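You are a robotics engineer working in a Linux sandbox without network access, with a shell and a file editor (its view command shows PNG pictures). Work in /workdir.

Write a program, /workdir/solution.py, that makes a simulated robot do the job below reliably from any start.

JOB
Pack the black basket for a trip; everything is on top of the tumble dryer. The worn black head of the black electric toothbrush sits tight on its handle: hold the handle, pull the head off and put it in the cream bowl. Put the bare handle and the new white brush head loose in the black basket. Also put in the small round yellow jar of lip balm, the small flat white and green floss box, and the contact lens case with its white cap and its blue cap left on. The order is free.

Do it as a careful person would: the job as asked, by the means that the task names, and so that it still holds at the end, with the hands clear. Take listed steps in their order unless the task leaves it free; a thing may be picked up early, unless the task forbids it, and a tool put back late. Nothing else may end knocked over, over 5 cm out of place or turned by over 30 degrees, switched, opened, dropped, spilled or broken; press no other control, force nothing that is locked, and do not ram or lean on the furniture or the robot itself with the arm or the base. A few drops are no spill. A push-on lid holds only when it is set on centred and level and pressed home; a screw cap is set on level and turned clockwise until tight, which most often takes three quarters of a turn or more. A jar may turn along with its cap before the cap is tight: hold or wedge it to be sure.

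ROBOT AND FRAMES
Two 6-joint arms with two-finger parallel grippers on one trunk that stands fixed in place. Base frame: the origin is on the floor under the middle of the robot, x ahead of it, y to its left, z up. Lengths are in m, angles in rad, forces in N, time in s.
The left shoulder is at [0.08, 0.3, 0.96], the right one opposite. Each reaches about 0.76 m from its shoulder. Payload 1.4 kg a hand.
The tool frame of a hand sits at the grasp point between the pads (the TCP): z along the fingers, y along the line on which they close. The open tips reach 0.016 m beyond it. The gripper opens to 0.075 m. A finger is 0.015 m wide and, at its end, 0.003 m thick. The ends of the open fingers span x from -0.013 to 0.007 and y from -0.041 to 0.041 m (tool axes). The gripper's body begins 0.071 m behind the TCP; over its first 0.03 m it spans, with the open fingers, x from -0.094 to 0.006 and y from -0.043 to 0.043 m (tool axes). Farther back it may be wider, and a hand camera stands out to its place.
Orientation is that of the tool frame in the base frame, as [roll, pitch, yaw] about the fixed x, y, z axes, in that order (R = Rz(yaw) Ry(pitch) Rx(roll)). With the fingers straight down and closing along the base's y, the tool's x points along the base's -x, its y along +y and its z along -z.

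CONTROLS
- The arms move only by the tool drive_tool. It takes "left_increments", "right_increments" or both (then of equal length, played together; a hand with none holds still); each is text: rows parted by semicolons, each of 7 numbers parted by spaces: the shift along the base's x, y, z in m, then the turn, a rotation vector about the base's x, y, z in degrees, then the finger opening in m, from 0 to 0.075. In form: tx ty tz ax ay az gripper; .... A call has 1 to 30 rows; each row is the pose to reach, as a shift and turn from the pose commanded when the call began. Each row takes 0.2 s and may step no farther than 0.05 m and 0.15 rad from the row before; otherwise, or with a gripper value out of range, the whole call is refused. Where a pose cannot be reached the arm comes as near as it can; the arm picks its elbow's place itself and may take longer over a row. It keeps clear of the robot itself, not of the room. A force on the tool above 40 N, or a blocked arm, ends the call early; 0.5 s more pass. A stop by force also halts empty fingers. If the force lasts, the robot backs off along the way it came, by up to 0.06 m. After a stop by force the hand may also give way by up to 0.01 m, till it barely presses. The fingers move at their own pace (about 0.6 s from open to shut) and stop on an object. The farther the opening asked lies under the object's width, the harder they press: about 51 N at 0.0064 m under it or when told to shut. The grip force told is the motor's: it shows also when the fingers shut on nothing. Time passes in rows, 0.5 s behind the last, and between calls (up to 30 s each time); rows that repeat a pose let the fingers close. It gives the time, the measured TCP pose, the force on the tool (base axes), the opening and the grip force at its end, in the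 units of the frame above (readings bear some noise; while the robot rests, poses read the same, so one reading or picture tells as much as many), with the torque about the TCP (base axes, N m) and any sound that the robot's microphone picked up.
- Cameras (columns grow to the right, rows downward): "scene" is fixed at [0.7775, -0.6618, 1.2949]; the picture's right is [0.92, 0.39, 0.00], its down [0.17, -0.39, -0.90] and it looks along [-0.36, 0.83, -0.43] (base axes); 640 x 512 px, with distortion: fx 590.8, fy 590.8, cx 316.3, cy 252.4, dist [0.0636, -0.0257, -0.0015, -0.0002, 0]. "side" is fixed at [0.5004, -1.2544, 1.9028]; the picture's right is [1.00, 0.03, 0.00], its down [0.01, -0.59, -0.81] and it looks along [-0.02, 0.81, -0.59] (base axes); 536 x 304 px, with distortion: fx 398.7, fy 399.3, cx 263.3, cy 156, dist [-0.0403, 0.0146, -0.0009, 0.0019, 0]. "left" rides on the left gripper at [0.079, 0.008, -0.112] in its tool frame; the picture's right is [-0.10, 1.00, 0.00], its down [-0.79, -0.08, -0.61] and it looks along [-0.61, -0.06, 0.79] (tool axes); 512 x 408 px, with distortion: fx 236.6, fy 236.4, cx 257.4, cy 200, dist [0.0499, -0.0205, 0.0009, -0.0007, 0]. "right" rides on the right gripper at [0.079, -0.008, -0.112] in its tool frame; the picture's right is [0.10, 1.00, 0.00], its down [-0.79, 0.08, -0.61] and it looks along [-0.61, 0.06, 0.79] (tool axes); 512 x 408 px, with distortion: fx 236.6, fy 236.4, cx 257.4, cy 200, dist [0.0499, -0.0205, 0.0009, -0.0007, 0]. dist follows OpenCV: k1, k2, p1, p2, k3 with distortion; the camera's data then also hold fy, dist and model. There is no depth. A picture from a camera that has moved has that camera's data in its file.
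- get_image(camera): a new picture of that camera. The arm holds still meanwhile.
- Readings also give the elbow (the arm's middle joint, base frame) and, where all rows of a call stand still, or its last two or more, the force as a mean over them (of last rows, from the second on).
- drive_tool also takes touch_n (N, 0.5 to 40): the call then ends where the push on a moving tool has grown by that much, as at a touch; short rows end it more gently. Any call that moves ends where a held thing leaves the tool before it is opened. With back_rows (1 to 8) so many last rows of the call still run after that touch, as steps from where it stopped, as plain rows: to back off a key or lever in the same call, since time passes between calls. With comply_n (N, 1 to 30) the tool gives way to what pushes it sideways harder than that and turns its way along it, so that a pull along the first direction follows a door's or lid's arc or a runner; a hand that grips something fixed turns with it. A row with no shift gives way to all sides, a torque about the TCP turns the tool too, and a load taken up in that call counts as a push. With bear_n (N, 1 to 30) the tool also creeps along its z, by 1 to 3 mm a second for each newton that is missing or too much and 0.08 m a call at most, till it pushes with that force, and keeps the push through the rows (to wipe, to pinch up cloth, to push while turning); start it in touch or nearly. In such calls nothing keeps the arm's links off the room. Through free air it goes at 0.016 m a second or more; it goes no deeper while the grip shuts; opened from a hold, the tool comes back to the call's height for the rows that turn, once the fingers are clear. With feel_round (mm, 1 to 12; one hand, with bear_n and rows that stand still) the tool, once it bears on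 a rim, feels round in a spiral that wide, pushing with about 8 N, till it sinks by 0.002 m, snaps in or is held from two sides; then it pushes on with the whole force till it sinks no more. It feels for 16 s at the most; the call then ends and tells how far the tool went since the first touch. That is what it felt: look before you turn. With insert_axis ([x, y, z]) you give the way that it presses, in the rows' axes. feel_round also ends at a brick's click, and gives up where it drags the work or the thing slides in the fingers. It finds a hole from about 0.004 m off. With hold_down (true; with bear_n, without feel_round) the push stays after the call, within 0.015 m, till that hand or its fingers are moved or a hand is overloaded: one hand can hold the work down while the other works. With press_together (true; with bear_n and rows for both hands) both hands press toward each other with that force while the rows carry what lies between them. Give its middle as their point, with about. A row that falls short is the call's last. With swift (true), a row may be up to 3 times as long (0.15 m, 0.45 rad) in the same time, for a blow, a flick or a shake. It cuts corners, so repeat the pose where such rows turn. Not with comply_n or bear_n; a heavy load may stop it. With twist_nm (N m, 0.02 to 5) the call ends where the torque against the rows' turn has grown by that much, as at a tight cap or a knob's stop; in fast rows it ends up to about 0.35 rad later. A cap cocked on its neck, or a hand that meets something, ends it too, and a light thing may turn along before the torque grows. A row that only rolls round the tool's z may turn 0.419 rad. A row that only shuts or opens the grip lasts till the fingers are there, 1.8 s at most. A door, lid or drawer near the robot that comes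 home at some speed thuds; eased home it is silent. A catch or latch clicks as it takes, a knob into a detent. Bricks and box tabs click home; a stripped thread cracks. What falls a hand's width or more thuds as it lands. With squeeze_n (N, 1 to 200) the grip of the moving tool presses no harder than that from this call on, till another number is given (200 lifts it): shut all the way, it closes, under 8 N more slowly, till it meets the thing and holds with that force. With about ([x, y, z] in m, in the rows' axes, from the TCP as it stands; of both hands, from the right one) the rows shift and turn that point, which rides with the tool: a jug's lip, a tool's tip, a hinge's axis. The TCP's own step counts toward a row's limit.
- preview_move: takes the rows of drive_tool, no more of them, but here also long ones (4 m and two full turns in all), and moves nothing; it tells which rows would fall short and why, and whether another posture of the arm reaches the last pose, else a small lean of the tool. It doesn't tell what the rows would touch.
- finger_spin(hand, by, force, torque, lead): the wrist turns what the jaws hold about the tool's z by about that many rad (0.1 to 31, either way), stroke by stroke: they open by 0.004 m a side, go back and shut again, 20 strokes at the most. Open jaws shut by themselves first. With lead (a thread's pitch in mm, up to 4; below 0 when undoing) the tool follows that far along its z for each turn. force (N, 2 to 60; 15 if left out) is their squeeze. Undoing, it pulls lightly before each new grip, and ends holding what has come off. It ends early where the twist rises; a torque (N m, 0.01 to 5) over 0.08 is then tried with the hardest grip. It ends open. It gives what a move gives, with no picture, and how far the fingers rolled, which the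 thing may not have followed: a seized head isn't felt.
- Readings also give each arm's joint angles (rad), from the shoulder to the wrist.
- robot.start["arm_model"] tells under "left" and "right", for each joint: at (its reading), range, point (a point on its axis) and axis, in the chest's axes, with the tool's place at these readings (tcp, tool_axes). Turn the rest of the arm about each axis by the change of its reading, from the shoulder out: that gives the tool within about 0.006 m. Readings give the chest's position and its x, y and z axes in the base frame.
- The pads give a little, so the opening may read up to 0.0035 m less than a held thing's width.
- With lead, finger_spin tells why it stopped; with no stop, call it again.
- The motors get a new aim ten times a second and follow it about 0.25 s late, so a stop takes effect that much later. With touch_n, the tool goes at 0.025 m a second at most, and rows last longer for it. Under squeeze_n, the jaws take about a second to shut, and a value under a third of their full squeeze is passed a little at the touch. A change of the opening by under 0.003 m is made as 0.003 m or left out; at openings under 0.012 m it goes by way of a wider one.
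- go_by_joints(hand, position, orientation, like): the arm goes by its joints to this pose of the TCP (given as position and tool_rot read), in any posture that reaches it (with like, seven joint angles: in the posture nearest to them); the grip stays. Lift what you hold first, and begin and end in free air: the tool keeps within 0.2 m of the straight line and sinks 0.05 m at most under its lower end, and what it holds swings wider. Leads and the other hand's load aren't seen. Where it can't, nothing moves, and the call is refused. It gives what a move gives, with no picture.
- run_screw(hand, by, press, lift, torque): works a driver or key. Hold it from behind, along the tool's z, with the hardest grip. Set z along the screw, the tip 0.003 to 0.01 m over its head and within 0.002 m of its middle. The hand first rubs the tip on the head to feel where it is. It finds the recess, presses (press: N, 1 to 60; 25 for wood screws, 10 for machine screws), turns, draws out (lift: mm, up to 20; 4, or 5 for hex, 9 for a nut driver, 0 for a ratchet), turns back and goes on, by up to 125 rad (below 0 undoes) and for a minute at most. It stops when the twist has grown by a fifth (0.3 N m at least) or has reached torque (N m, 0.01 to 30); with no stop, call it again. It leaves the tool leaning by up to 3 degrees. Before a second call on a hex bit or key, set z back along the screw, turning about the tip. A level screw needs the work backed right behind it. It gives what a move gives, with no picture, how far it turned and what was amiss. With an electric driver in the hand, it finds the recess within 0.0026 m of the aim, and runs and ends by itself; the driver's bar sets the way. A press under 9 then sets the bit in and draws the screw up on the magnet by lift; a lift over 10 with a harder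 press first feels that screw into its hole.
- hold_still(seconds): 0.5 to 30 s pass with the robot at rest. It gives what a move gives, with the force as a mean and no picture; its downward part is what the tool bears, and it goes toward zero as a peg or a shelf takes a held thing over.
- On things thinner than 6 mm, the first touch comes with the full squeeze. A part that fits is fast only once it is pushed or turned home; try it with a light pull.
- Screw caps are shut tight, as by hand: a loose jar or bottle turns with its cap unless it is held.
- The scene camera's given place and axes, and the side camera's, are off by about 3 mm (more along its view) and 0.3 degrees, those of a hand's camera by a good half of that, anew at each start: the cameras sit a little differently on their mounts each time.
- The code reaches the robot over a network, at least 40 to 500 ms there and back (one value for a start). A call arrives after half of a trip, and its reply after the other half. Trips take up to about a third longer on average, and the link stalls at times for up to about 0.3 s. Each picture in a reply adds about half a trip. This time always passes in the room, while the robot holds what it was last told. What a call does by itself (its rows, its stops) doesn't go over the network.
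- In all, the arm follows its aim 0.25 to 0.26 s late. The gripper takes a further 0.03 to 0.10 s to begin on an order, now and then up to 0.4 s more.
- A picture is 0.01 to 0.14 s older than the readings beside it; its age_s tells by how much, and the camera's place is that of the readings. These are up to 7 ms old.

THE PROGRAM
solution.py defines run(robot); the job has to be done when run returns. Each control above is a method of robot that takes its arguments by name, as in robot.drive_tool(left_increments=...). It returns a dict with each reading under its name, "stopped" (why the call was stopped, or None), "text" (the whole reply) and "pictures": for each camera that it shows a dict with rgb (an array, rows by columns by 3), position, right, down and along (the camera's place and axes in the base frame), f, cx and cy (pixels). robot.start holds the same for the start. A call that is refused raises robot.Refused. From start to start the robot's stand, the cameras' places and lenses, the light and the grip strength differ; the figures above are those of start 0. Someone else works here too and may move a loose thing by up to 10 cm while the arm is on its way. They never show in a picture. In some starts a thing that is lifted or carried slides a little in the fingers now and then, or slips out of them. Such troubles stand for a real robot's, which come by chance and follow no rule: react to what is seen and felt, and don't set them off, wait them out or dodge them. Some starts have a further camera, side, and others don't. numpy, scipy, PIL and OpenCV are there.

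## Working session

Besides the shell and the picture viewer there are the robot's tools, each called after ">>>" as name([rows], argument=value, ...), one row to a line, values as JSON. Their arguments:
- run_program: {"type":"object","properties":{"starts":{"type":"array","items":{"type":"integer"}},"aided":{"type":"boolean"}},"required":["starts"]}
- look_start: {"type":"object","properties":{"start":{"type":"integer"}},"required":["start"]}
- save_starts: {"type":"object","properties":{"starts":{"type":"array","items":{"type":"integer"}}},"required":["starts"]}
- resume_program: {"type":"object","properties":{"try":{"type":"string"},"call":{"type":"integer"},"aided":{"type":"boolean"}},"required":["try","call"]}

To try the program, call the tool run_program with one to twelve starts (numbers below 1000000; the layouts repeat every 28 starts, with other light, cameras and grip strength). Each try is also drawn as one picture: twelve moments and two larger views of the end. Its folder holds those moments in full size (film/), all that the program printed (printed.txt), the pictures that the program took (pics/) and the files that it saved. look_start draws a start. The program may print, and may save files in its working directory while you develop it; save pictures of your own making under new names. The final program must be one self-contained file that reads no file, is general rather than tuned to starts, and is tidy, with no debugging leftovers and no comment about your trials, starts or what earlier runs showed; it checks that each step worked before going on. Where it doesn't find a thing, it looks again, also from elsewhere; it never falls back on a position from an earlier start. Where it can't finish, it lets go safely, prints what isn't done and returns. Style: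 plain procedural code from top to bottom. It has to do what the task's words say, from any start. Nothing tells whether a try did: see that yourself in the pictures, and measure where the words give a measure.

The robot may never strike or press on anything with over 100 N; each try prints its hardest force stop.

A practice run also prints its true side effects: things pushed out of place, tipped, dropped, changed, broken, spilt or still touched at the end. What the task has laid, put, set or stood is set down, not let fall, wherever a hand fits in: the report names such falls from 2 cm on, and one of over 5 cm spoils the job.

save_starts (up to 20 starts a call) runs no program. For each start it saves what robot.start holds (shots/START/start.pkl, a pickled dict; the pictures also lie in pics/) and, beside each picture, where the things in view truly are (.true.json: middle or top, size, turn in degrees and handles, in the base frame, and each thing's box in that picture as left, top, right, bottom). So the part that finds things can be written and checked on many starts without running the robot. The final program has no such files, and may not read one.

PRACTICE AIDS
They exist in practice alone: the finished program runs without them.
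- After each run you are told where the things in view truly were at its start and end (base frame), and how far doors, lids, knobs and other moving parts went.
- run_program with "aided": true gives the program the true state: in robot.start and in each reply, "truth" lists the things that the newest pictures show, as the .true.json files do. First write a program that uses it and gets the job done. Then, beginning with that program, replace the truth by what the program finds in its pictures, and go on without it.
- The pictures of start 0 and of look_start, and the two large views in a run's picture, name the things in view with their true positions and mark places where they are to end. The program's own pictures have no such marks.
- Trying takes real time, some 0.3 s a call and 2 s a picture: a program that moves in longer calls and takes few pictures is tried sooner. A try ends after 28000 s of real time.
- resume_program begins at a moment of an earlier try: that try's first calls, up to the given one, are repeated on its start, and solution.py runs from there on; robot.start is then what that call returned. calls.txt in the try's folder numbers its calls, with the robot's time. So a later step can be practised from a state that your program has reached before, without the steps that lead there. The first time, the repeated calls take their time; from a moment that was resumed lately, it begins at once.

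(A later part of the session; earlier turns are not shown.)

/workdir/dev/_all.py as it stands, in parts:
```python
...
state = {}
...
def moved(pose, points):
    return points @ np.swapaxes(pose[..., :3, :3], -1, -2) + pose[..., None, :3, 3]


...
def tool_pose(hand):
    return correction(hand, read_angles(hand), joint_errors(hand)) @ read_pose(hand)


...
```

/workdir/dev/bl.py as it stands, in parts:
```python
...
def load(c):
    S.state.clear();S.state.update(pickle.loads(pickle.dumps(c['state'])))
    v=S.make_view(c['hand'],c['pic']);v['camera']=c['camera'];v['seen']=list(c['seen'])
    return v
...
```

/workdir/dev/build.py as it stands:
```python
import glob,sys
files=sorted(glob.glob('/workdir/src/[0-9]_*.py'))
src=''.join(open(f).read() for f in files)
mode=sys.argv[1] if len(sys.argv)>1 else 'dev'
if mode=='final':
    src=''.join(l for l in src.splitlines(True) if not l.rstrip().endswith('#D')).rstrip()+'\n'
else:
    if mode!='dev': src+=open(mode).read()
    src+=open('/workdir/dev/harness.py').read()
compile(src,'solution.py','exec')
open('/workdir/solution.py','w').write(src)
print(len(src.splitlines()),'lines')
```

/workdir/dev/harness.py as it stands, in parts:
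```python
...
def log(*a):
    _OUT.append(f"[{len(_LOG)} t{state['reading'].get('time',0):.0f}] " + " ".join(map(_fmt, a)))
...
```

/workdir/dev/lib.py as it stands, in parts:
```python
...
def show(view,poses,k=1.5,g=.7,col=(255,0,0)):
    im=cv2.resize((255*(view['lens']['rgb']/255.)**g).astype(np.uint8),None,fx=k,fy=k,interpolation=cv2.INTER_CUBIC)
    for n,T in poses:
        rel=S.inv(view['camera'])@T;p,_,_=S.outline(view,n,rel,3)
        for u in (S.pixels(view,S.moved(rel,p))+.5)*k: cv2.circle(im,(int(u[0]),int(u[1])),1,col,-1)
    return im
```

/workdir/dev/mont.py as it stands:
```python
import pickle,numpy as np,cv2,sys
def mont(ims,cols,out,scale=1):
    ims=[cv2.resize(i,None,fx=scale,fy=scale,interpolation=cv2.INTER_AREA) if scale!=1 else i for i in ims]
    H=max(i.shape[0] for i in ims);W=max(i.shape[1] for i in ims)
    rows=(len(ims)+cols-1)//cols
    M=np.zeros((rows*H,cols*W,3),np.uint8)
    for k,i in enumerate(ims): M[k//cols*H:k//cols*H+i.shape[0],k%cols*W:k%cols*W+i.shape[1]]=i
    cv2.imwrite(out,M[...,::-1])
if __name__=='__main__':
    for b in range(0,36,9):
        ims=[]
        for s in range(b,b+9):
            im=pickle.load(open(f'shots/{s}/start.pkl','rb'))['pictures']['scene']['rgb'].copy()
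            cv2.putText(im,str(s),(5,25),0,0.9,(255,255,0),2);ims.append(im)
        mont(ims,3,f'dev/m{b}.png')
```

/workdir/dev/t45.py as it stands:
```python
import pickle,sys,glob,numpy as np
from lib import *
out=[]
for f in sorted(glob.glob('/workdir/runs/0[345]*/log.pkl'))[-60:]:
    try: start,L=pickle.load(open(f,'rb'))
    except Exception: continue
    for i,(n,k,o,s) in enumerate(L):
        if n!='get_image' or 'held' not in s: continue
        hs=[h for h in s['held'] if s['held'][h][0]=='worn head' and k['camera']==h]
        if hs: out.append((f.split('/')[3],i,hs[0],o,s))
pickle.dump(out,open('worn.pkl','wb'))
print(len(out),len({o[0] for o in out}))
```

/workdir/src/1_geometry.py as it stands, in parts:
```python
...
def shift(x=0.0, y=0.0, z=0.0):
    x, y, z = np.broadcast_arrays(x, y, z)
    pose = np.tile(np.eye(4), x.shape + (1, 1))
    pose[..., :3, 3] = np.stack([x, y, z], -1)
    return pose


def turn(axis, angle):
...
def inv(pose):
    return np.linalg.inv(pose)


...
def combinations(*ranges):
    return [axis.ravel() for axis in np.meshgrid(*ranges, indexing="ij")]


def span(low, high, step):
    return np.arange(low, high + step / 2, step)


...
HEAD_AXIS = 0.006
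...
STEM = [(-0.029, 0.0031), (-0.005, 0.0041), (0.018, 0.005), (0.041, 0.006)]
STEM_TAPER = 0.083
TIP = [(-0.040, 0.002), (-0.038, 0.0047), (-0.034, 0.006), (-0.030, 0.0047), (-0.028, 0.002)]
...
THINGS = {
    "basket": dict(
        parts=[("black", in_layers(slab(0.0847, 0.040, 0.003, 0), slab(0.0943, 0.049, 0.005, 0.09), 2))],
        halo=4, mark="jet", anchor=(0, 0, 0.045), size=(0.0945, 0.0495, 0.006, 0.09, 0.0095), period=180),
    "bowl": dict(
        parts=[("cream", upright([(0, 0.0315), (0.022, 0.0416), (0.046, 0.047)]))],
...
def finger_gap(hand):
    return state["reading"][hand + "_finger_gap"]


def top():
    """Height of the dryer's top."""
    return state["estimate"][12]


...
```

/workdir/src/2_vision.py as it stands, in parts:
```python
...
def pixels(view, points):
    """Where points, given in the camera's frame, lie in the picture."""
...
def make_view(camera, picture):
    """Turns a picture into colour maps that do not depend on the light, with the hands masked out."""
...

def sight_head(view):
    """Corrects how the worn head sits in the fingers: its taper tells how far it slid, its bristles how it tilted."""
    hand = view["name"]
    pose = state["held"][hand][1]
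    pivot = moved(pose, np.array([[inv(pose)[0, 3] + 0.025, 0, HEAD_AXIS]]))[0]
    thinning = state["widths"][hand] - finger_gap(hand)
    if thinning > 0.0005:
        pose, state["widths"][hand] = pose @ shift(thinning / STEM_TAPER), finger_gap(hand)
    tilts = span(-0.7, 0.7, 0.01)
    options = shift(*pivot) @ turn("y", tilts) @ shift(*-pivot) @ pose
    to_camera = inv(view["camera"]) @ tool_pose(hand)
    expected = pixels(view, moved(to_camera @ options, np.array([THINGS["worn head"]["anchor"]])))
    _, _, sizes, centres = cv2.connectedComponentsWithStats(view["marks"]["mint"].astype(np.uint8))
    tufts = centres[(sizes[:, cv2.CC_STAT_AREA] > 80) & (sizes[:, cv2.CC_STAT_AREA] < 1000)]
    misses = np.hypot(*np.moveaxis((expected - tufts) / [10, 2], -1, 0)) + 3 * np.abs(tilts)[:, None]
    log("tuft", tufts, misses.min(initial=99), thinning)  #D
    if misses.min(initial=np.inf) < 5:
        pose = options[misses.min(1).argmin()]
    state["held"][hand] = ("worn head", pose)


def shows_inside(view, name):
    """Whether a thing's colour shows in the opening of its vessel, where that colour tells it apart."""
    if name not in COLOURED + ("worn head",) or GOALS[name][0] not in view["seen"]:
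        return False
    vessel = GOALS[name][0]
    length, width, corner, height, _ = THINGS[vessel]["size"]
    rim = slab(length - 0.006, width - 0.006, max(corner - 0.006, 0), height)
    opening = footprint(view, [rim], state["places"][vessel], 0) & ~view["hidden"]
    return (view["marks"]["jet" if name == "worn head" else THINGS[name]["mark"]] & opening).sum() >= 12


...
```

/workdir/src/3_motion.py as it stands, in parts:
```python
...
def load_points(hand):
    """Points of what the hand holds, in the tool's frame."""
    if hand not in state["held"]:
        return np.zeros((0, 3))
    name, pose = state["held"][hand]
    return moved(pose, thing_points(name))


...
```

>>> resume_program(try="056_start126", call=154, aided=true)

```text
start 126: the program ran to its end; ended at 320 s after 61 calls; force stops 0; side effects: none; picture: runs/057_start126/film.png
truly, at the start (base frame, m): electric toothbrush middle [0.506, 0.17, 0.866], turned -90.0 degrees; lip balm jar middle [0.54, -0.08, 0.863], turned -90.0 degrees; sealed floss box middle [0.47, 0.27, 0.858], turned -90.0 degrees; contact lens case middle [0.45, -0.09, 0.856], turned 0.0 degrees; new brush head middle [0.519, -0.181, 0.856], turned 0.0 degrees; tumble dryer water tank middle [0.378, 0.258, 0.768], slid to 0.0 (shut 0.0, open 0.2); worn brush head middle [0.389, 0.17, 0.865], turned -90.0 degrees; lather bowl middle [0.6, 0.27, 0.873], turned -90.0 degrees; washing machine start button middle [0.324, 0.445, 0.76], slid to -0.0 (shut 0.0, open 0.002); white lens case cap middle [0.434, -0.09, 0.86], turned 0.0 degrees; blue lens case cap middle [0.466, -0.09, 0.86], turned 0.0 degrees; tumble dryer program dial middle [0.296, 0.075, 0.776], turned to 0.0 degrees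 (shut 0.0, open 315.0); black brush basket middle [0.48, 0.03, 0.895], turned 0.0 degrees; blue hand towel middle [0.581, 0.535, 0.858], its own corners [[0.428, 0.434, 0.855], [0.728, 0.434, 0.854], [0.729, 0.442, 0.863], [0.431, 0.443, 0.864]], 58% lying open; tooth mug middle [0.7, -0.15, 0.898], turned -90.0 degrees
truly, at the end (base frame, m): electric toothbrush middle [0.486, 0.017, 0.884], turned 79.0 degrees; black brush basket top [0.48, 0.03, 0.853], turned 0.0 degrees; lip balm jar middle [0.524, 0.047, 0.867], turned -76.0 degrees; sealed floss box middle [0.448, 0.022, 0.862], turned -179.0 degrees; new brush head middle [0.456, 0.063, 0.868], turned 140.0 degrees; tumble dryer water tank middle [0.378, 0.258, 0.768], slid to 0.0 (shut 0.0, open 0.2); lather bowl middle [0.6, 0.269, 0.873], turned -88.0 degrees; tumble dryer start button middle [0.304, -0.185, 0.76], slid to -0.0 (shut 0.0, open 0.002); worn brush head middle [0.61, 0.263, 0.881], turned 143.0 degrees; blue hand towel middle [0.581, 0.535, 0.858], its own corners [[0.428, 0.434, 0.855], [0.728, 0.434, 0.854], [0.729, 0.442, 0.863], [0.431, 0.443, 0.864]], 58% lying open; tumble dryer program dial middle [0.296, 0.075, 0.776], turned to 0.0 degrees (shut 0.0, open 315.0); blue lens case cap middle [0.484, 0.043, 0.864], turned 91.0 degrees; black brush basket middle [0.48, 0.03, 0.895], turned 0.0 degrees; tumble dryer power button middle [0.304, -0.08, 0.76], slid to -0.0 (shut 0.0, open 0.002); white lens case cap middle [0.485, 0.011, 0.864], turned 91.0 degrees; tooth mug middle [0.7, -0.15, 0.898], turned -90.0 degrees
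truly, parts that move: tumble dryer water tank slides from 0 (shut) to 200 (open) mm: 0 at the start, 0 to 0 on the way, 0 at the end; washing machine start button slides from 0 (shut) to 2 (open) mm: -0 at the start, -0 to -0 on the way, -0 at the end; tumble dryer program dial turns from 0 (shut) to 315 (open) degrees: 0 at the start, 0 to 0 on the way, 0 at the end; tumble dryer door turns from 0 (shut) to 130 (open) degrees: 0 at the start, 0 to 0 on the way, 0 at the end; tumble dryer start button slides from 0 (shut) to 2 (open) mm: -0 at the start, -0 to -0 on the way, -0 at the end; tumble dryer power button slides from 0 (shut) to 2 (open) mm: -0 at the start, -0 to -0 on the way, -0 at the end
```

```bash
cd /workdir; grep -v -E "travel" runs/057_start126/log.txt | cut -c1-190
```

```text
[4 t240] pull [0.008,-0.002,0.002,-0.01,-0.026,-0.009] [0.012,-0.001,0.004,0.001,0.013,-0.002] 0.0095 0.0272 False
[6 t242] pull [0.006,-0.002,0.002,-0.009,-0.018,-0.006] [0.028,-0.002,0.009,0.004,0.028,0.003] 0.0095 0.0265 False
[8 t243] pull [0.011,-0.003,0.003,-0.012,-0.049,-0.007] [0.036,-0.004,0.015,0.009,0.067,0.013] 0.0095 0.0269 False
[10 t245] pull [0.006,-0.003,0.004,-0.012,-0.04,-0.] [0.063,-0.004,0.008,-0.003,0.038,0.017] 0.0068 0.0269 False
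[12 t246] pull [0.017,-0.005,0.008,-0.022,-0.096,-0.001] [0.077,-0.007,0.011,0.002,0.049,0.02] 0.0068 0.0269 False
[14 t248] pull [0.025,-0.007,0.009,-0.023,-0.136,-0.001] [0.087,-0.007,0.015,0.008,0.084,0.032] 0.0068 0.0269 False
[16 t249] pull [0.033,-0.007,0.011,-0.025,-0.171,-0.003] [0.096,-0.008,0.021,0.015,0.118,0.046] 0.0068 0.0269 False
[18 t251] pull [0.042,-0.007,0.013,-0.025,-0.217,-0.004] [0.106,-0.009,0.029,0.021,0.15,0.058] 0.0065 0.0269 False
[19 t251] HEARD heard: pop
[20 t251] HEARD heard: pop
[20 t252] pull [-0.004,-0.005,0.005,-0.012,-0.029,0.008] [0.156,-0.004,0.016,-0.005,0.052,0.011] 0.0065 0.0269 True
[20 t252] plan worn head left [-0.0023,0.0041,0.0207] [-64.,10.,18.,0.] 0.0172
[24 t257] tuft [[242.3468,156.0289]] 2.823 0.0027
[24 t257] look left  |baske -3,-2,-1 |bowl -2,4 ||held worn  -5,2,16 y-40 t20/75 foot0.893 ||held handl -7,-17,13 y87 t7/99 foot0.85
[24 t257] plan worn head left [0.0063,-0.0024,0.0189] [-29.,27.,-1.,0.] 0.0158
[28 t261] tuft [[243.1674,156.7841]] 1.117 0.0000
[28 t261] look left  |baske -3,-3,-1 |bowl -1,3 ||held worn  -6,8,16 y12 t24/90 foot0.908 ||held handl -7,-17,13 y86 t7/99 foot0.85
[40 t267] placed True <-0.012,0.010,0.049|-32,28,-1> miss [-0.0026,0.0006,-0.0001] [-7.1, -0.5, 1.4] 0.0127
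[42 t267] peek left  |baske -3,-3,-1 |bowl -5,4 ||held worn  -6,8,6 y80 t25/109 foot0.867 ||held handl -7,-17,13 y86 t7/99 foot0.85
[56 t273] peek left  |baske -3,-3,-1 |bowl -1,4 ||held handl -7,-16,13 y86 t7/99 foot0.85
[66 t286] set down handle (-0.034,0.184,0.000|-145,t0) [-0.0059,-0.0072,-0.0116] 0.0319
[70 t287] peek right  |baske -3,-3,-1 |bowl -1,4 ||held handl -18,-10,12 y0 t4/90 foot0.85
[78 t292] down True 0.0028 miss [-0.0009,-0.0013,-0.0016] [-7.5, -8.1, 1.1] press 0.0150
[82 t293] peek right  |baske -3,-3,-1 |bowl -1,4
[84 t294] gap 0.0269 58.2
[86 t294] look right  ||held handl -19,-14,2 y-2 t0/90 foot0.845
[86 t294] slide -0.0300 -0.0107 0.6154 0.6989
[86 t294] slide -0.0200 -0.0190 0.7797 0.6629
[86 t294] slide -0.0100 -0.0164 0.6935 0.6813
[86 t294] slide 0.0000 -0.0190 0.7797 0.6629
[86 t294] slide 0.0100 -0.0014 0.2326 0.7478
[86 t294] slide 0.0200 -0.0004 0.2727 0.7264
[86 t294] slide 0.0300 -0.0066 0.2667 0.7282
[88 t294] peek right  |baske -3,-3,-1 |bowl -1,4 ||held handl -4,-4,2 y-2 t0/90 foot0.845
[88 t294] plan handle right [-0.0015,-0.0088,0.0203] [-49.,36.,2.,21.] 0.0149
[92 t302] look right  |baske -3,-3,-1 |mug 1,-12 |bowl 4,-3 ||held handl -5,-3,0 y-16 t7/83 foot0.957
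[104 t308] placed True <-0.029,-0.003,0.057|-10,36,2> miss [-0.0014,-0.001,-0.001] [3.2, 3.5, 0.6] -0.0003
[106 t308] peek right  |baske -3,-3,-1 |bowl 4,-3 ||held handl -6,-2,-1 y5 t14/95 foot0.87
[120 t315] peek right  |baske -3,-3,-1 |bowl 4,-3
[122 t320] packed ['floss', 'lip balm', 'lens case', 'new head', 'worn head', 'handle']
cpu 6
```

```bash
cd /workdir/dev; cat > t49.py <<'EOF'
import pickle,sys,numpy as np
from lib import *
S.log=lambda *a: None
start,L=pickle.load(open(f'/workdir/runs/{sys.argv[1]}/log.pkl','rb'))
ims=[]
for i,(n,k,o,s) in enumerate(L):
    if n!='get_image' or not any(v[0]=='worn head' for v in s['held'].values()) or k['camera']!='left': continue
    if i and L[i-1][0]=='get_image': continue
    S.state.clear(); S.state.update(s)
    v=S.make_view('left',o['pictures']['left'])
    t=[t for t in o['truth'] if t['name']=='worn brush head'][0]
    P=S.tool_pose('left')@s['held']['left'][1]
    print(i,t,'\n  est ends',S.moved(P,np.array([[-.041,0,.006],[0,0,.006],[.041,0,.006]])).round(3).tolist(),'tool',S.tool_pose('left')[:3,3].round(3),'in hand',s['held']['left'][1][:3,[0,3]].T.round(3).tolist())
    ims.append(show(v,[('worn head',P)],k=3,g=.6)[330:800,600:1000])
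mont(ims,4,'/workdir/dev/v.png')
EOF
python t49.py 057_start126
```

```text
22 {'name': 'worn brush head', 'centre': [0.606, 0.251, 0.912], 'size': [0.013, 0.017, 0.082], 'yaw': -120.0, 'tilt': 75, 'foot_top_z': [0.893, 0.932]} 
  est ends [[0.569, 0.312, 0.954], [0.588, 0.279, 0.938], [0.606, 0.246, 0.923]] tool [0.591 0.272 0.938] in hand [[-0.838, -0.006, 0.545], [0.011, 0.0, 0.003]]
26 {'name': 'worn brush head', 'centre': [0.593, 0.263, 0.915], 'size': [0.013, 0.017, 0.082], 'yaw': -134.0, 'tilt': 90, 'foot_top_z': [0.908, 0.922]} 
  est ends [[0.556, 0.291, 0.914], [0.588, 0.271, 0.93], [0.62, 0.251, 0.947]] tool [0.567 0.285 0.936] in hand [[-0.999, -0.006, 0.047], [-0.02, -0.0, 0.022]]
40 {'name': 'worn brush head', 'centre': [0.614, 0.262, 0.887], 'size': [0.013, 0.017, 0.082], 'yaw': 159.0, 'tilt': 109, 'foot_top_z': [0.867, 0.907]} 
  est ends [[0.577, 0.289, 0.875], [0.609, 0.27, 0.893], [0.64, 0.251, 0.91]] tool [0.587 0.283 0.897] in hand [[-0.999, -0.006, 0.047], [-0.02, -0.0, 0.022]]
```

View /workdir/dev/v.png

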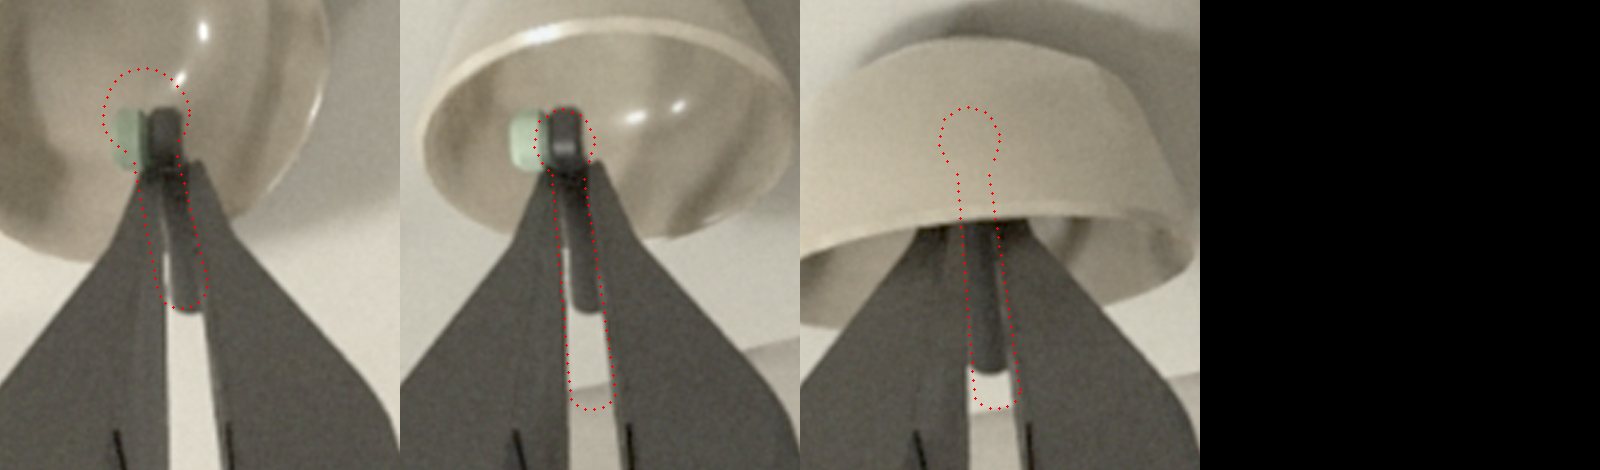

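```bash
cd /workdir/dev; python - <<'EOF'
import re
p='/workdir/src/2_vision.py'; s=open(p).read()
a=s.index('def sight_head(view):'); b=s.index('def shows_inside')
s=s[:a]+'''def sight_head(view):
    """Corrects how the worn head sits in the fingers, by the thickness of its stem there and by its bristles."""
    hand = view["name"]
    pose = state["held"][hand][1]
    pivot = moved(pose, np.array([[inv(pose)[0, 3], 0, HEAD_AXIS]]))[0]
    thinning = state["widths"][hand] - finger_gap(hand)
    if thinning > 0.0005:
        pose, state["widths"][hand] = pose @ shift(thinning / STEM_TAPER), finger_gap(hand)
    slide, depth, tilt = combinations(*[span(-3, 3, 0.25)] * 3)
    options = shift(0, 0, 0.0025 * depth) @ shift(*pivot) @ turn("y", 0.1 * tilt) @ shift(*-pivot)
    options = options @ pose @ shift(0.004 * slide)
    to_camera = inv(view["camera"]) @ tool_pose(hand)
    expected = pixels(view, moved(to_camera @ options, np.array([THINGS["worn head"]["anchor"]])))
    _, _, sizes, centres = cv2.connectedComponentsWithStats(view["marks"]["mint"].astype(np.uint8))
    tufts = centres[(sizes[:, cv2.CC_STAT_AREA] > 100) & (sizes[:, cv2.CC_STAT_AREA] < 1000)]
    misses = (((expected - tufts) / [12, 2]) ** 2).sum(-1).min(1, initial=np.inf)
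    misses += slide ** 2 + depth ** 2 + tilt ** 2
    log("tuft", tufts, misses.min(), thinning)  #D
    state["held"][hand] = ("worn head", options[misses.argmin()] if misses.min() < 25 else pose)


'''+s[b:]
open(p,'w').write(s)
s=open('/workdir/src/1_geometry.py').read().replace("STEM_TAPER = 0.083","STEM_TAPER = 0.09"); open('/workdir/src/1_geometry.py','w').write(s)
EOF
python t45.py; cat > t48.py <<'EOF'
import pickle,sys,numpy as np,inspect
from lib import *
M=[]
S.log=lambda *a: M.append(a[2])
D=pickle.load(open('worn.pkl','rb'))
for back in (None,0):
    E=[];seen={}
    for run,i,h,o,s in D:
        if run in seen: continue
        seen[run]=1
        S.state.clear(); S.state.update(pickle.loads(pickle.dumps(s)))
        v=S.make_view(h,o['pictures'][h])
        sg=np.sign((S.tool_pose(h)@S.state['held'][h][1])[2,0])
        l0=S.load_points(h)
        if back is not None: S.sight_head(v)
        l1=S.load_points(h)
        P=S.tool_pose(h)@S.state['held'][h][1]
        if back is not None: S.sight_head(v)
        t=[t for t in o.get('truth',[]) if t['name']=='worn brush head']
        if not t: continue
        ts=sg*(np.degrees(np.arcsin(np.clip((t[0]['foot_top_z'][1]-t[0]['foot_top_z'][0]-.012)/.08,0,1)))-3)
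        E.append([np.degrees(np.arcsin(P[2,0]))-ts,1e3*(S.moved(P,np.array([[0,0,.006]]))[0,2]-S.top()+.85-t[0]['centre'][2]),1e3*np.abs(l1-l0).max(),1e3*np.abs(l1-S.load_points(h)).max()])
    E=np.array(E); print(back,'rms',np.sqrt((E**2).mean(0)).round(1),'max',np.abs(E).max(0).round(1)); print(E[:,0].round()); print(E[:,2].round())
print(np.round(M[::2]))
EOF
python t48.py
```

```text
73 29
None rms [5.  6.6 0.  0. ] max [11.  28.7  0.   0. ]
[-5. -1. -3.  1. -1.  2. -5. -0. 10. -6. 11. -3. -2. -2. -2.  1.  6. -3.
 -8.  5.  7.  5. -4. -0. -3.  4.  8.  7. -5.]
[0. 0. 0. 0. 0. 0. 0. 0. 0. 0. 0. 0. 0. 0. 0. 0. 0. 0. 0. 0. 0. 0. 0. 0.
 0. 0. 0. 0. 0.]
0 rms [3.  5.2 7.7 0.6] max [ 6.7 20.9 21.8  1.7]
[-2. -0. -2.  2.  1. -0. -3. -2. -2. -3.  5. -3.  1. -2.  2.  4.  0. -1.
 -5.  1. -0. -3.  1.  7. -1.  2. -5. -2.  6.]
[ 3.  2.  2.  2.  2.  3.  2.  1. 12.  3. 10.  1.  3.  0.  5.  3.  4.  4.
 21.  5.  6.  8.  7.  9.  2.  2. 12.  7. 22.]
[ 2.  5.  2.  7.  3.  2.  4.  4. 11.  3.  4.  2.  4.  2.  3.  3.  3.  4.
  2.  4.  4.  5.  6.  7.  2.  1.  9.  5. 15.]
```

```bash
cd /workdir/dev; cat > t50.py <<'EOF'
import pickle,sys,numpy as np
from lib import *
S.log=lambda *a: None
D=pickle.load(open('worn.pkl','rb'))
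seen=set();ims=[]
for run,i,h,o,s in D:
    if run in seen or run not in ('057_start126','050_start106','056_start134','039_start106','051_start106','050_start112','048_start106'): continue
    seen.add(run)
    S.state.clear(); S.state.update(pickle.loads(pickle.dumps(s)))
    v=S.make_view(h,o['pictures'][h]); S.sight_head(v)
    print(run,S.top().round(3),S.state['held'][h][1][:3,[0,3]].T.round(3).tolist())
    ims.append(show(v,[('worn head',S.tool_pose(h)@S.state['held'][h][1])],k=2,g=.6)[220:500,440:640])
mont(ims,8,'/workdir/dev/v.png')
EOF
python t50.py
```

```text
039_start106 0.848 [[-0.495, -0.01, 0.869], [0.009, 0.0, -0.003]]
048_start106 0.848 [[-0.599, -0.01, 0.801], [0.002, -0.0, 0.009]]
050_start106 0.848 [[-0.919, -0.019, 0.393], [-0.004, -0.0, 0.011]]
050_start112 0.849 [[-0.779, -0.001, 0.627], [0.015, 0.0, -0.002]]
051_start106 0.848 [[-0.936, 0.001, 0.352], [0.015, -0.0, 0.004]]
056_start134 0.847 [[-0.451, -0.004, 0.893], [0.012, 0.0, -0.009]]
057_start126 0.848 [[-0.93, -0.006, 0.368], [-0.007, -0.0, 0.015]]
```

View /workdir/dev/v.png

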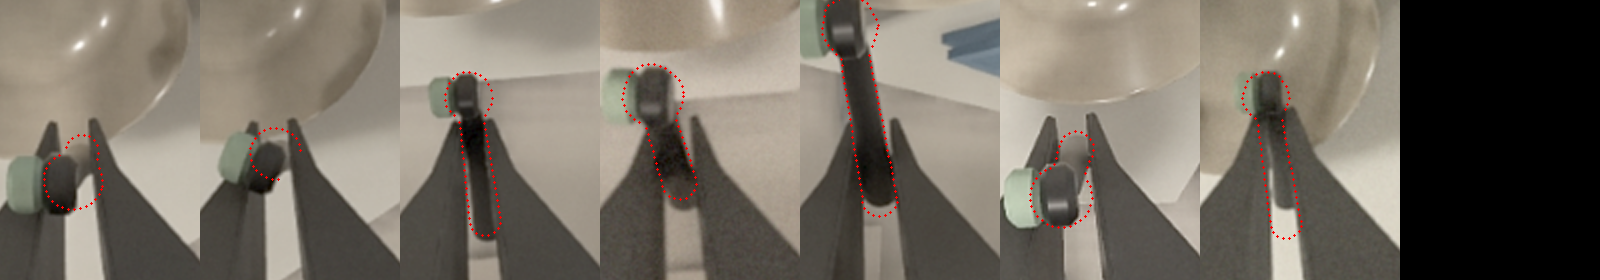

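```bash
cd /workdir; python dev/build.py; rm -rf runs/0[0-2]*/log.pkl; df -h /workdir | tail -1
```

```text
1821 lines
/dev/vda        252G  6.9G   75G   9% /
```

>>> run_program(starts=[73,105,106,108,123,126,127,129,134,135,139,137], aided=true)

```text
start 73: the program ran to its end; ended at 366 s after 225 calls; force stops 0; side effects: none; picture: runs/058_start73/film.png
truly, at the start (base frame, m): electric toothbrush middle [0.506, 0.17, 0.866], turned -90.0 degrees; black brush basket top [0.48, 0.03, 0.853], turned 0.0 degrees; lip balm jar middle [0.54, -0.08, 0.863], turned -90.0 degrees; sealed floss box middle [0.47, 0.27, 0.858], turned -90.0 degrees; contact lens case middle [0.45, -0.09, 0.856], turned 0.0 degrees; new brush head middle [0.519, -0.181, 0.856], turned 0.0 degrees; tumble dryer water tank middle [0.378, 0.258, 0.768], slid to 0.0 (shut 0.0, open 0.2); worn brush head middle [0.389, 0.17, 0.865], turned -90.0 degrees; tumble dryer start button middle [0.304, -0.185, 0.76], slid to -0.0 (shut 0.0, open 0.002); lather bowl middle [0.6, 0.27, 0.873], turned -90.0 degrees; washing machine start button middle [0.324, 0.445, 0.76], slid to -0.0 (shut 0.0, open 0.002); white lens case cap middle [0.434, -0.09, 0.86], turned 0.0 degrees; blue lens case cap middle [0.466, -0.09, 0.86], turned 0.0 degrees; tumble dryer program dial middle [0.296, 0.075, 0.776], turned to 0.0 degrees (shut 0.0, open 315.0); black brush basket middle [0.48, 0.03, 0.895], turned 0.0 degrees; blue hand towel middle [0.581, 0.535, 0.858], its own corners [[0.428, 0.434, 0.855], [0.728, 0.434, 0.854], [0.729, 0.442, 0.863], [0.431, 0.443, 0.864]], 58% lying open
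truly, at the end (base frame, m): electric toothbrush middle [0.481, 0.029, 0.884], turned 74.0 degrees; black brush basket top [0.479, 0.032, 0.853], turned 0.0 degrees; lip balm jar middle [0.533, 0.048, 0.867], turned -79.0 degrees; sealed floss box middle [0.444, 0.025, 0.862], turned -179.0 degrees; new brush head middle [0.456, 0.059, 0.872], turned -97.0 degrees; tumble dryer water tank middle [0.378, 0.258, 0.768], slid to 0.0 (shut 0.0, open 0.2); tumble dryer start button middle [0.304, -0.185, 0.76], slid to -0.0 (shut 0.0, open 0.002); lather bowl middle [0.6, 0.27, 0.873], turned -90.0 degrees; worn brush head middle [0.613, 0.269, 0.883], turned 108.0 degrees; blue hand towel middle [0.581, 0.535, 0.858], its own corners [[0.428, 0.434, 0.855], [0.728, 0.434, 0.854], [0.729, 0.442, 0.863], [0.431, 0.443, 0.864]], 58% lying open; tumble dryer program dial middle [0.296, 0.075, 0.776], turned to 0.0 degrees (shut 0.0, open 315.0); blue lens case cap middle [0.491, 0.053, 0.864], turned 86.0 degrees; tumble dryer power button middle [0.304, -0.08, 0.76], slid to -0.0 (shut 0.0, open 0.002); black brush basket middle [0.479, 0.032, 0.895], turned 0.0 degrees; white lens case cap middle [0.489, 0.021, 0.864], turned 86.0 degrees; washing machine program dial middle [0.316, 0.705, 0.776], turned to 0.0 degrees (shut 0.0, open 315.0)
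truly, parts that move: tumble dryer water tank slides from 0 (shut) to 200 (open) mm: 0 at the start, 0 to 0 on the way, 0 at the end; tumble dryer start button slides from 0 (shut) to 2 (open) mm: -0 at the start, -0 to -0 on the way, -0 at the end; washing machine start button slides from 0 (shut) to 2 (open) mm: -0 at the start, -0 to -0 on the way, -0 at the end; tumble dryer program dial turns from 0 (shut) to 315 (open) degrees: 0 at the start, 0 to 0 on the way, 0 at the end; tumble dryer power button slides from 0 (shut) to 2 (open) mm: -0 at the start, -0 to -0 on the way, -0 at the end; washing machine program dial turns from 0 (shut) to 315 (open) degrees: 0 at the start, 0 to 0 on the way, 0 at the end; toothbrush power button slides from 0 (shut) to 3 (open) mm: -0 at the start, -0 to -0 on the way, -0 at the end

start 105: the program ran to its end; ended at 358 s after 227 calls; force stops 0; side effects: none; picture: runs/058_start105/film.png
truly, at the start (base frame, m): electric toothbrush middle [0.556, 0.12, 0.866], turned -90.0 degrees; black brush basket top [0.53, -0.02, 0.853], turned 0.0 degrees; lip balm jar middle [0.59, -0.13, 0.863], turned -90.0 degrees; sealed floss box middle [0.52, 0.22, 0.858], turned -90.0 degrees; contact lens case middle [0.5, -0.14, 0.856], turned 0.0 degrees; new brush head middle [0.569, -0.231, 0.856], turned 0.0 degrees; tumble dryer start button middle [0.354, -0.235, 0.76], slid to -0.0 (shut 0.0, open 0.002); tumble dryer water tank middle [0.428, 0.208, 0.768], slid to 0.0 (shut 0.0, open 0.2); washing machine start button middle [0.374, 0.395, 0.76], slid to -0.0 (shut 0.0, open 0.002); white lens case cap middle [0.484, -0.14, 0.86], turned 0.0 degrees; worn brush head middle [0.439, 0.12, 0.865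], turned -90.0 degrees; blue lens case cap middle [0.516, -0.14, 0.86], turned 0.0 degrees; tumble dryer power button middle [0.354, -0.13, 0.76], slid to -0.0 (shut 0.0, open 0.002); washing machine power button middle [0.374, 0.5, 0.76], slid to -0.0 (shut 0.0, open 0.002); lather bowl middle [0.65, 0.22, 0.873], turned -90.0 degrees; tumble dryer program dial middle [0.346, 0.025, 0.776], turned to 0.0 degrees (shut 0.0, open 315.0)
truly, at the end (base frame, m): electric toothbrush middle [0.53, -0.028, 0.884], turned 80.0 degrees; lip balm jar middle [0.573, -0.001, 0.867], turned -69.0 degrees; sealed floss box middle [0.501, -0.033, 0.862], turned -176.0 degrees; new brush head middle [0.497, 0.009, 0.869], turned 150.0 degrees; tumble dryer start button middle [0.354, -0.235, 0.76], slid to -0.0 (shut 0.0, open 0.002); tumble dryer water tank middle [0.428, 0.208, 0.768], slid to 0.0 (shut 0.0, open 0.2); tumble dryer power button middle [0.354, -0.13, 0.76], slid to -0.0 (shut 0.0, open 0.002); worn brush head middle [0.648, 0.232, 0.882], turned -70.0 degrees; blue hand towel middle [0.631, 0.485, 0.858], its own corners [[0.478, 0.384, 0.855], [0.778, 0.384, 0.854], [0.779, 0.392, 0.863], [0.481, 0.393, 0.864]], 58% lying open; lather bowl middle [0.65, 0.22, 0.873], turned -90.0 degrees; tumble dryer program dial middle [0.346, 0.025, 0.776], turned to 0.0 degrees (shut 0.0, open 315.0); blue lens case cap middle [0.534, 0.004, 0.864], turned 98.0 degrees; black brush basket middle [0.53, -0.02, 0.895], turned 0.0 degrees
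truly, parts that move: tumble dryer start button slides from 0 (shut) to 2 (open) mm: -0 at the start, -0 to -0 on the way, -0 at the end; tumble dryer water tank slides from 0 (shut) to 200 (open) mm: 0 at the start, 0 to 0 on the way, 0 at the end; washing machine start button slides from 0 (shut) to 2 (open) mm: -0 at the start, -0 to -0 on the way, -0 at the end; tumble dryer power button slides from 0 (shut) to 2 (open) mm: -0 at the start, -0 to -0 on the way, -0 at the end; washing machine power button slides from 0 (shut) to 2 (open) mm: -0 at the start, -0 to -0 on the way, -0 at the end; tumble dryer program dial turns from 0 (shut) to 315 (open) degrees: 0 at the start, 0 to 0 on the way, 0 at the end; toothbrush power button slides from 0 (shut) to 3 (open) mm: -0 at the start, -0 to -0 on the way, -0 at the end; tumble dryer door turns from 0 (shut) to 130 (open) degrees: 0 at the start, 0 to 0 on the way, 0 at the end

start 106: the program ran to its end; ended at 325 s after 226 calls; force stops 0; side effects: none; picture: runs/058_start106/film.png
truly, at the start (base frame, m): electric toothbrush middle [0.506, 0.22, 0.866], turned -90.0 degrees; black brush basket top [0.48, 0.08, 0.853], turned 0.0 degrees; lip balm jar middle [0.54, -0.03, 0.863], turned -90.0 degrees; sealed floss box middle [0.47, 0.32, 0.858], turned -90.0 degrees; contact lens case middle [0.45, -0.04, 0.856], turned 0.0 degrees; new brush head middle [0.519, -0.131, 0.856], turned 0.0 degrees; worn brush head middle [0.389, 0.22, 0.865], turned -90.0 degrees; tumble dryer water tank middle [0.378, 0.308, 0.768], slid to 0.0 (shut 0.0, open 0.2); lather bowl middle [0.6, 0.32, 0.873], turned -90.0 degrees; tumble dryer start button middle [0.304, -0.135, 0.76], slid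 to -0.0 (shut 0.0, open 0.002); tumble dryer program dial middle [0.296, 0.125, 0.776], turned to 0.0 degrees (shut 0.0, open 315.0); black brush basket middle [0.48, 0.08, 0.895], turned 0.0 degrees; washing machine start button middle [0.324, 0.495, 0.76], slid to -0.0 (shut 0.0, open 0.002); white lens case cap middle [0.434, -0.04, 0.86], turned 0.0 degrees; blue lens case cap middle [0.466, -0.04, 0.86], turned 0.0 degrees; tumble dryer power button middle [0.304, -0.03, 0.76], slid to -0.0 (shut 0.0, open 0.002)
truly, at the end (base frame, m): electric toothbrush middle [0.481, 0.075, 0.884], turned -98.0 degrees; lip balm jar middle [0.522, 0.1, 0.867], turned -82.0 degrees; sealed floss box middle [0.443, 0.075, 0.862], turned -178.0 degrees; new brush head middle [0.454, 0.113, 0.871], turned -98.0 degrees; tumble dryer water tank middle [0.378, 0.308, 0.768], slid to 0.0 (shut 0.0, open 0.2); washing machine start button middle [0.324, 0.495, 0.76], slid to -0.0 (shut 0.0, open 0.002); lather bowl middle [0.6, 0.32, 0.873], turned -90.0 degrees; worn brush head middle [0.61, 0.313, 0.881], turned 141.0 degrees; white lens case cap middle [0.479, 0.094, 0.864], turned -89.0 degrees; black brush basket middle [0.478, 0.08, 0.895], turned 1.0 degrees; tumble dryer program dial middle [0.296, 0.125, 0.776], turned to 0.0 degrees (shut 0.0, open 315.0); tumble dryer start button middle [0.304, -0.135, 0.76], slid to -0.0 (shut 0.0, open 0.002); blue lens case cap middle [0.48, 0.062, 0.864], turned -89.0 degrees; washing machine power button middle [0.324, 0.6, 0.76], slid to -0.0 (shut 0.0, open 0.002); blue hand towel middle [0.581, 0.585, 0.858], its own corners [[0.428, 0.484, 0.855], [0.728, 0.484, 0.854], [0.729, 0.492, 0.863], [0.431, 0.493, 0.864]], 58%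 lying open; tumble dryer power button middle [0.304, -0.03, 0.76], slid to -0.0 (shut 0.0, open 0.002)
truly, parts that move: tumble dryer water tank slides from 0 (shut) to 200 (open) mm: 0 at the start, 0 to 0 on the way, 0 at the end; tumble dryer start button slides from 0 (shut) to 2 (open) mm: -0 at the start, -0 to -0 on the way, -0 at the end; tumble dryer program dial turns from 0 (shut) to 315 (open) degrees: 0 at the start, 0 to 0 on the way, 0 at the end; washing machine start button slides from 0 (shut) to 2 (open) mm: -0 at the start, -0 to -0 on the way, -0 at the end; tumble dryer power button slides from 0 (shut) to 2 (open) mm: -0 at the start, -0 to -0 on the way, -0 at the end; washing machine power button slides from 0 (shut) to 2 (open) mm: -0 at the start, -0 to -0 on the way, -0 at the end; toothbrush power button slides from 0 (shut) to 3 (open) mm: -0 at the start, -0 to -0 on the way, -0 at the end

start 108: the program ran to its end; ended at 380 s after 246 calls; force stops 0; side effects: none; picture: runs/058_start108/film.png
truly, at the start (base frame, m): electric toothbrush middle [0.556, 0.12, 0.866], turned -90.0 degrees; black brush basket top [0.53, -0.02, 0.853], turned 0.0 degrees; lip balm jar middle [0.59, -0.13, 0.863], turned -90.0 degrees; sealed floss box middle [0.52, 0.22, 0.858], turned -90.0 degrees; contact lens case middle [0.5, -0.14, 0.856], turned 0.0 degrees; new brush head middle [0.569, -0.231, 0.856], turned 0.0 degrees; tumble dryer start button middle [0.354, -0.235, 0.76], slid to -0.0 (shut 0.0, open 0.002); tumble dryer water tank middle [0.428, 0.208, 0.768], slid to 0.0 (shut 0.0, open 0.2); washing machine start button middle [0.374, 0.395, 0.76], slid to -0.0 (shut 0.0, open 0.002); white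 lens case cap middle [0.484, -0.14, 0.86], turned 0.0 degrees; worn brush head middle [0.439, 0.12, 0.865], turned -90.0 degrees; blue lens case cap middle [0.516, -0.14, 0.86], turned 0.0 degrees; tumble dryer power button middle [0.354, -0.13, 0.76], slid to -0.0 (shut 0.0, open 0.002); washing machine power button middle [0.374, 0.5, 0.76], slid to -0.0 (shut 0.0, open 0.002); lather bowl middle [0.65, 0.22, 0.873], turned -90.0 degrees; blue hand towel middle [0.631, 0.485, 0.858], its own corners [[0.478, 0.384, 0.855], [0.778, 0.384, 0.854], [0.779, 0.392, 0.863], [0.481, 0.393, 0.864]], 58% lying open
truly, at the end (base frame, m): electric toothbrush middle [0.525, -0.02, 0.89], turned 93.0 degrees; black brush basket top [0.53, -0.019, 0.853], turned 0.0 degrees; lip balm jar middle [0.578, -0.005, 0.867], turned -56.0 degrees; sealed floss box middle [0.512, -0.023, 0.862], turned -178.0 degrees; new brush head middle [0.496, 0.012, 0.861], turned -89.0 degrees; tumble dryer start button middle [0.354, -0.235, 0.76], slid to -0.0 (shut 0.0, open 0.002); tumble dryer water tank middle [0.428, 0.208, 0.768], slid to 0.0 (shut 0.0, open 0.2); tumble dryer power button middle [0.354, -0.13, 0.76], slid to -0.0 (shut 0.0, open 0.002); worn brush head middle [0.644, 0.221, 0.882], turned 0.0 degrees; blue hand towel middle [0.631, 0.485, 0.858], its own corners [[0.478, 0.384, 0.855], [0.778, 0.384, 0.854], [0.779, 0.392, 0.863], [0.481, 0.393, 0.864]], 58% lying open; lather bowl middle [0.65, 0.218, 0.873], turned -89.0 degrees; black brush basket middle [0.53, -0.019, 0.895], turned 0.0 degrees; blue lens case cap middle [0.546, -0.002, 0.869], turned 95.0 degrees
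truly, parts that move: tumble dryer start button slides from 0 (shut) to 2 (open) mm: -0 at the start, -0 to -0 on the way, -0 at the end; tumble dryer water tank slides from 0 (shut) to 200 (open) mm: 0 at the start, 0 to 0 on the way, 0 at the end; washing machine start button slides from 0 (shut) to 2 (open) mm: -0 at the start, -0 to -0 on the way, -0 at the end; tumble dryer power button slides from 0 (shut) to 2 (open) mm: -0 at the start, -0 to -0 on the way, -0 at the end; washing machine power button slides from 0 (shut) to 2 (open) mm: -0 at the start, -0 to -0 on the way, -0 at the end; tumble dryer program dial turns from 0 (shut) to 315 (open) degrees: 0 at the start, 0 to 0 on the way, 0 at the end; washing machine program dial turns from 0 (shut) to 315 (open) degrees: 0 at the start, 0 to 0 on the way, 0 at the end; toothbrush power button slides from 0 (shut) to 3 (open) mm: -0 at the start, -0 to -0 on the way, -0 at the end

start 123: the program ran to its end; ended at 426 s after 225 calls; force stops 0; side effects: none; picture: runs/058_start123/film.png
truly, at the start (base frame, m): electric toothbrush middle [0.506, 0.17, 0.866], turned -90.0 degrees; lip balm jar middle [0.54, -0.08, 0.863], turned -90.0 degrees; sealed floss box middle [0.47, 0.27, 0.858], turned -90.0 degrees; contact lens case middle [0.45, -0.09, 0.856], turned 0.0 degrees; new brush head middle [0.519, -0.181, 0.856], turned 0.0 degrees; tumble dryer water tank middle [0.378, 0.258, 0.768], slid to 0.0 (shut 0.0, open 0.2); worn brush head middle [0.389, 0.17, 0.865], turned -90.0 degrees; tumble dryer start button middle [0.304, -0.185, 0.76], slid to -0.0 (shut 0.0, open 0.002); lather bowl middle [0.6, 0.27, 0.873], turned -90.0 degrees; white lens case cap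 middle [0.434, -0.09, 0.86], turned 0.0 degrees; blue lens case cap middle [0.466, -0.09, 0.86], turned 0.0 degrees; tumble dryer program dial middle [0.296, 0.075, 0.776], turned to 0.0 degrees (shut 0.0, open 315.0); black brush basket middle [0.48, 0.03, 0.895], turned 0.0 degrees; blue hand towel middle [0.581, 0.535, 0.858], its own corners [[0.428, 0.434, 0.855], [0.728, 0.434, 0.854], [0.729, 0.442, 0.863], [0.431, 0.443, 0.864]], 58% lying open; tooth mug middle [0.7, -0.15, 0.898], turned -90.0 degrees; washing machine program dial middle [0.316, 0.705, 0.776], turned to 0.0 degrees (shut 0.0, open 315.0)
truly, at the end (base frame, m): electric toothbrush middle [0.493, 0.023, 0.884], turned -98.0 degrees; black brush basket top [0.483, 0.033, 0.853], turned 0.0 degrees; lip balm jar middle [0.535, 0.049, 0.867], turned -65.0 degrees; sealed floss box middle [0.45, 0.027, 0.862], turned -179.0 degrees; new brush head middle [0.458, 0.056, 0.87], turned -63.0 degrees; tumble dryer water tank middle [0.378, 0.258, 0.768], slid to 0.0 (shut 0.0, open 0.2); tumble dryer start button middle [0.304, -0.185, 0.76], slid to -0.0 (shut 0.0, open 0.002); worn brush head middle [0.597, 0.271, 0.882], turned -63.0 degrees; lather bowl middle [0.6, 0.269, 0.873], turned -89.0 degrees; blue hand towel middle [0.581, 0.535, 0.858], its own corners [[0.428, 0.434, 0.855], [0.728, 0.434, 0.854], [0.729, 0.442, 0.863], [0.431, 0.443, 0.864]], 58% lying open; tumble dryer program dial middle [0.296, 0.075, 0.776], turned to 0.0 degrees (shut 0.0, open 315.0); tumble dryer power button middle [0.304, -0.08, 0.76], slid to -0.0 (shut 0.0, open 0.002); blue lens case cap middle [0.495, 0.053, 0.864], turned 89.0 degrees; black brush basket middle [0.483, 0.033, 0.895], turned 0.0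 degrees; washing machine program dial middle [0.316, 0.705, 0.776], turned to 0.0 degrees (shut 0.0, open 315.0); tooth mug middle [0.7, -0.15, 0.898], turned -90.0 degrees
truly, parts that move: tumble dryer water tank slides from 0 (shut) to 200 (open) mm: 0 at the start, 0 to 0 on the way, 0 at the end; tumble dryer start button slides from 0 (shut) to 2 (open) mm: -0 at the start, -0 to -0 on the way, -0 at the end; tumble dryer program dial turns from 0 (shut) to 315 (open) degrees: 0 at the start, 0 to 0 on the way, 0 at the end; washing machine program dial turns from 0 (shut) to 315 (open) degrees: 0 at the start, 0 to 0 on the way, 0 at the end; toothbrush power button slides from 0 (shut) to 3 (open) mm: -0 at the start, -0 to -0 on the way, -0 at the end; tumble dryer door turns from 0 (shut) to 130 (open) degrees: 0 at the start, 0 to 0 on the way, 0 at the end; tumble dryer power button slides from 0 (shut) to 2 (open) mm: -0 at the start, -0 to -0 on the way, -0 at the end

start 126: the program ran to its end; ended at 333 s after 226 calls; force stops 0; side effects: none; picture: runs/058_start126/film.png
truly, at the start (base frame, m): electric toothbrush middle [0.506, 0.17, 0.866], turned -90.0 degrees; lip balm jar middle [0.54, -0.08, 0.863], turned -90.0 degrees; sealed floss box middle [0.47, 0.27, 0.858], turned -90.0 degrees; contact lens case middle [0.45, -0.09, 0.856], turned 0.0 degrees; new brush head middle [0.519, -0.181, 0.856], turned 0.0 degrees; tumble dryer water tank middle [0.378, 0.258, 0.768], slid to 0.0 (shut 0.0, open 0.2); worn brush head middle [0.389, 0.17, 0.865], turned -90.0 degrees; lather bowl middle [0.6, 0.27, 0.873], turned -90.0 degrees; washing machine start button middle [0.324, 0.445, 0.76], slid to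 -0.0 (shut 0.0, open 0.002); white lens case cap middle [0.434, -0.09, 0.86], turned 0.0 degrees; blue lens case cap middle [0.466, -0.09, 0.86], turned 0.0 degrees; tumble dryer program dial middle [0.296, 0.075, 0.776], turned to 0.0 degrees (shut 0.0, open 315.0); black brush basket middle [0.48, 0.03, 0.895], turned 0.0 degrees; blue hand towel middle [0.581, 0.535, 0.858], its own corners [[0.428, 0.434, 0.855], [0.728, 0.434, 0.854], [0.729, 0.442, 0.863], [0.431, 0.443, 0.864]], 58% lying open; tooth mug middle [0.7, -0.15, 0.898], turned -90.0 degrees
truly, at the end (base frame, m): electric toothbrush middle [0.49, 0.027, 0.886], turned -87.0 degrees; black brush basket top [0.48, 0.03, 0.853], turned 0.0 degrees; lip balm jar middle [0.534, 0.046, 0.867], turned -76.0 degrees; sealed floss box middle [0.441, 0.024, 0.862], turned 180.0 degrees; new brush head middle [0.462, 0.052, 0.877], turned -81.0 degrees; tumble dryer water tank middle [0.378, 0.258, 0.768], slid to 0.0 (shut 0.0, open 0.2); tumble dryer start button middle [0.304, -0.185, 0.76], slid to -0.0 (shut 0.0, open 0.002); lather bowl middle [0.6, 0.27, 0.873], turned -90.0 degrees; worn brush head middle [0.609, 0.265, 0.88], turned 161.0 degrees; blue hand towel middle [0.581, 0.535, 0.858], its own corners [[0.428, 0.434, 0.855], [0.728, 0.434, 0.854], [0.729, 0.442, 0.863], [0.431, 0.443, 0.864]], 58% lying open; tumble dryer program dial middle [0.296, 0.075, 0.776], turned to 0.0 degrees (shut 0.0, open 315.0); blue lens case cap middle [0.488, 0.049, 0.864], turned 90.0 degrees; tumble dryer power button middle [0.304, -0.08, 0.76], slid to -0.0 (shut 0.0, open 0.002); black brush basket middle [0.48, 0.03, 0.895], turned 0.0 degrees; white lens case cap middle [0.488, 0.017, 0.864], turned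 90.0 degrees; tooth mug middle [0.7, -0.15, 0.898], turned -90.0 degrees
truly, parts that move: tumble dryer water tank slides from 0 (shut) to 200 (open) mm: 0 at the start, 0 to 0 on the way, 0 at the end; washing machine start button slides from 0 (shut) to 2 (open) mm: -0 at the start, -0 to -0 on the way, -0 at the end; tumble dryer program dial turns from 0 (shut) to 315 (open) degrees: 0 at the start, 0 to 0 on the way, 0 at the end; washing machine program dial turns from 0 (shut) to 315 (open) degrees: 0 at the start, 0 to 0 on the way, 0 at the end; toothbrush power button slides from 0 (shut) to 3 (open) mm: -0 at the start, -0 to -0 on the way, -0 at the end; tumble dryer door turns from 0 (shut) to 130 (open) degrees: 0 at the start, 0 to 0 on the way, 0 at the end; tumble dryer start button slides from 0 (shut) to 2 (open) mm: -0 at the start, -0 to -0 on the way, -0 at the end; tumble dryer power button slides from 0 (shut) to 2 (open) mm: -0 at the start, -0 to -0 on the way, -0 at the end

start 127: the program ran to its end; ended at 416 s after 248 calls; force stops 0; side effects: lens case/cap was dropped, not set down; picture: runs/058_start127/film.png
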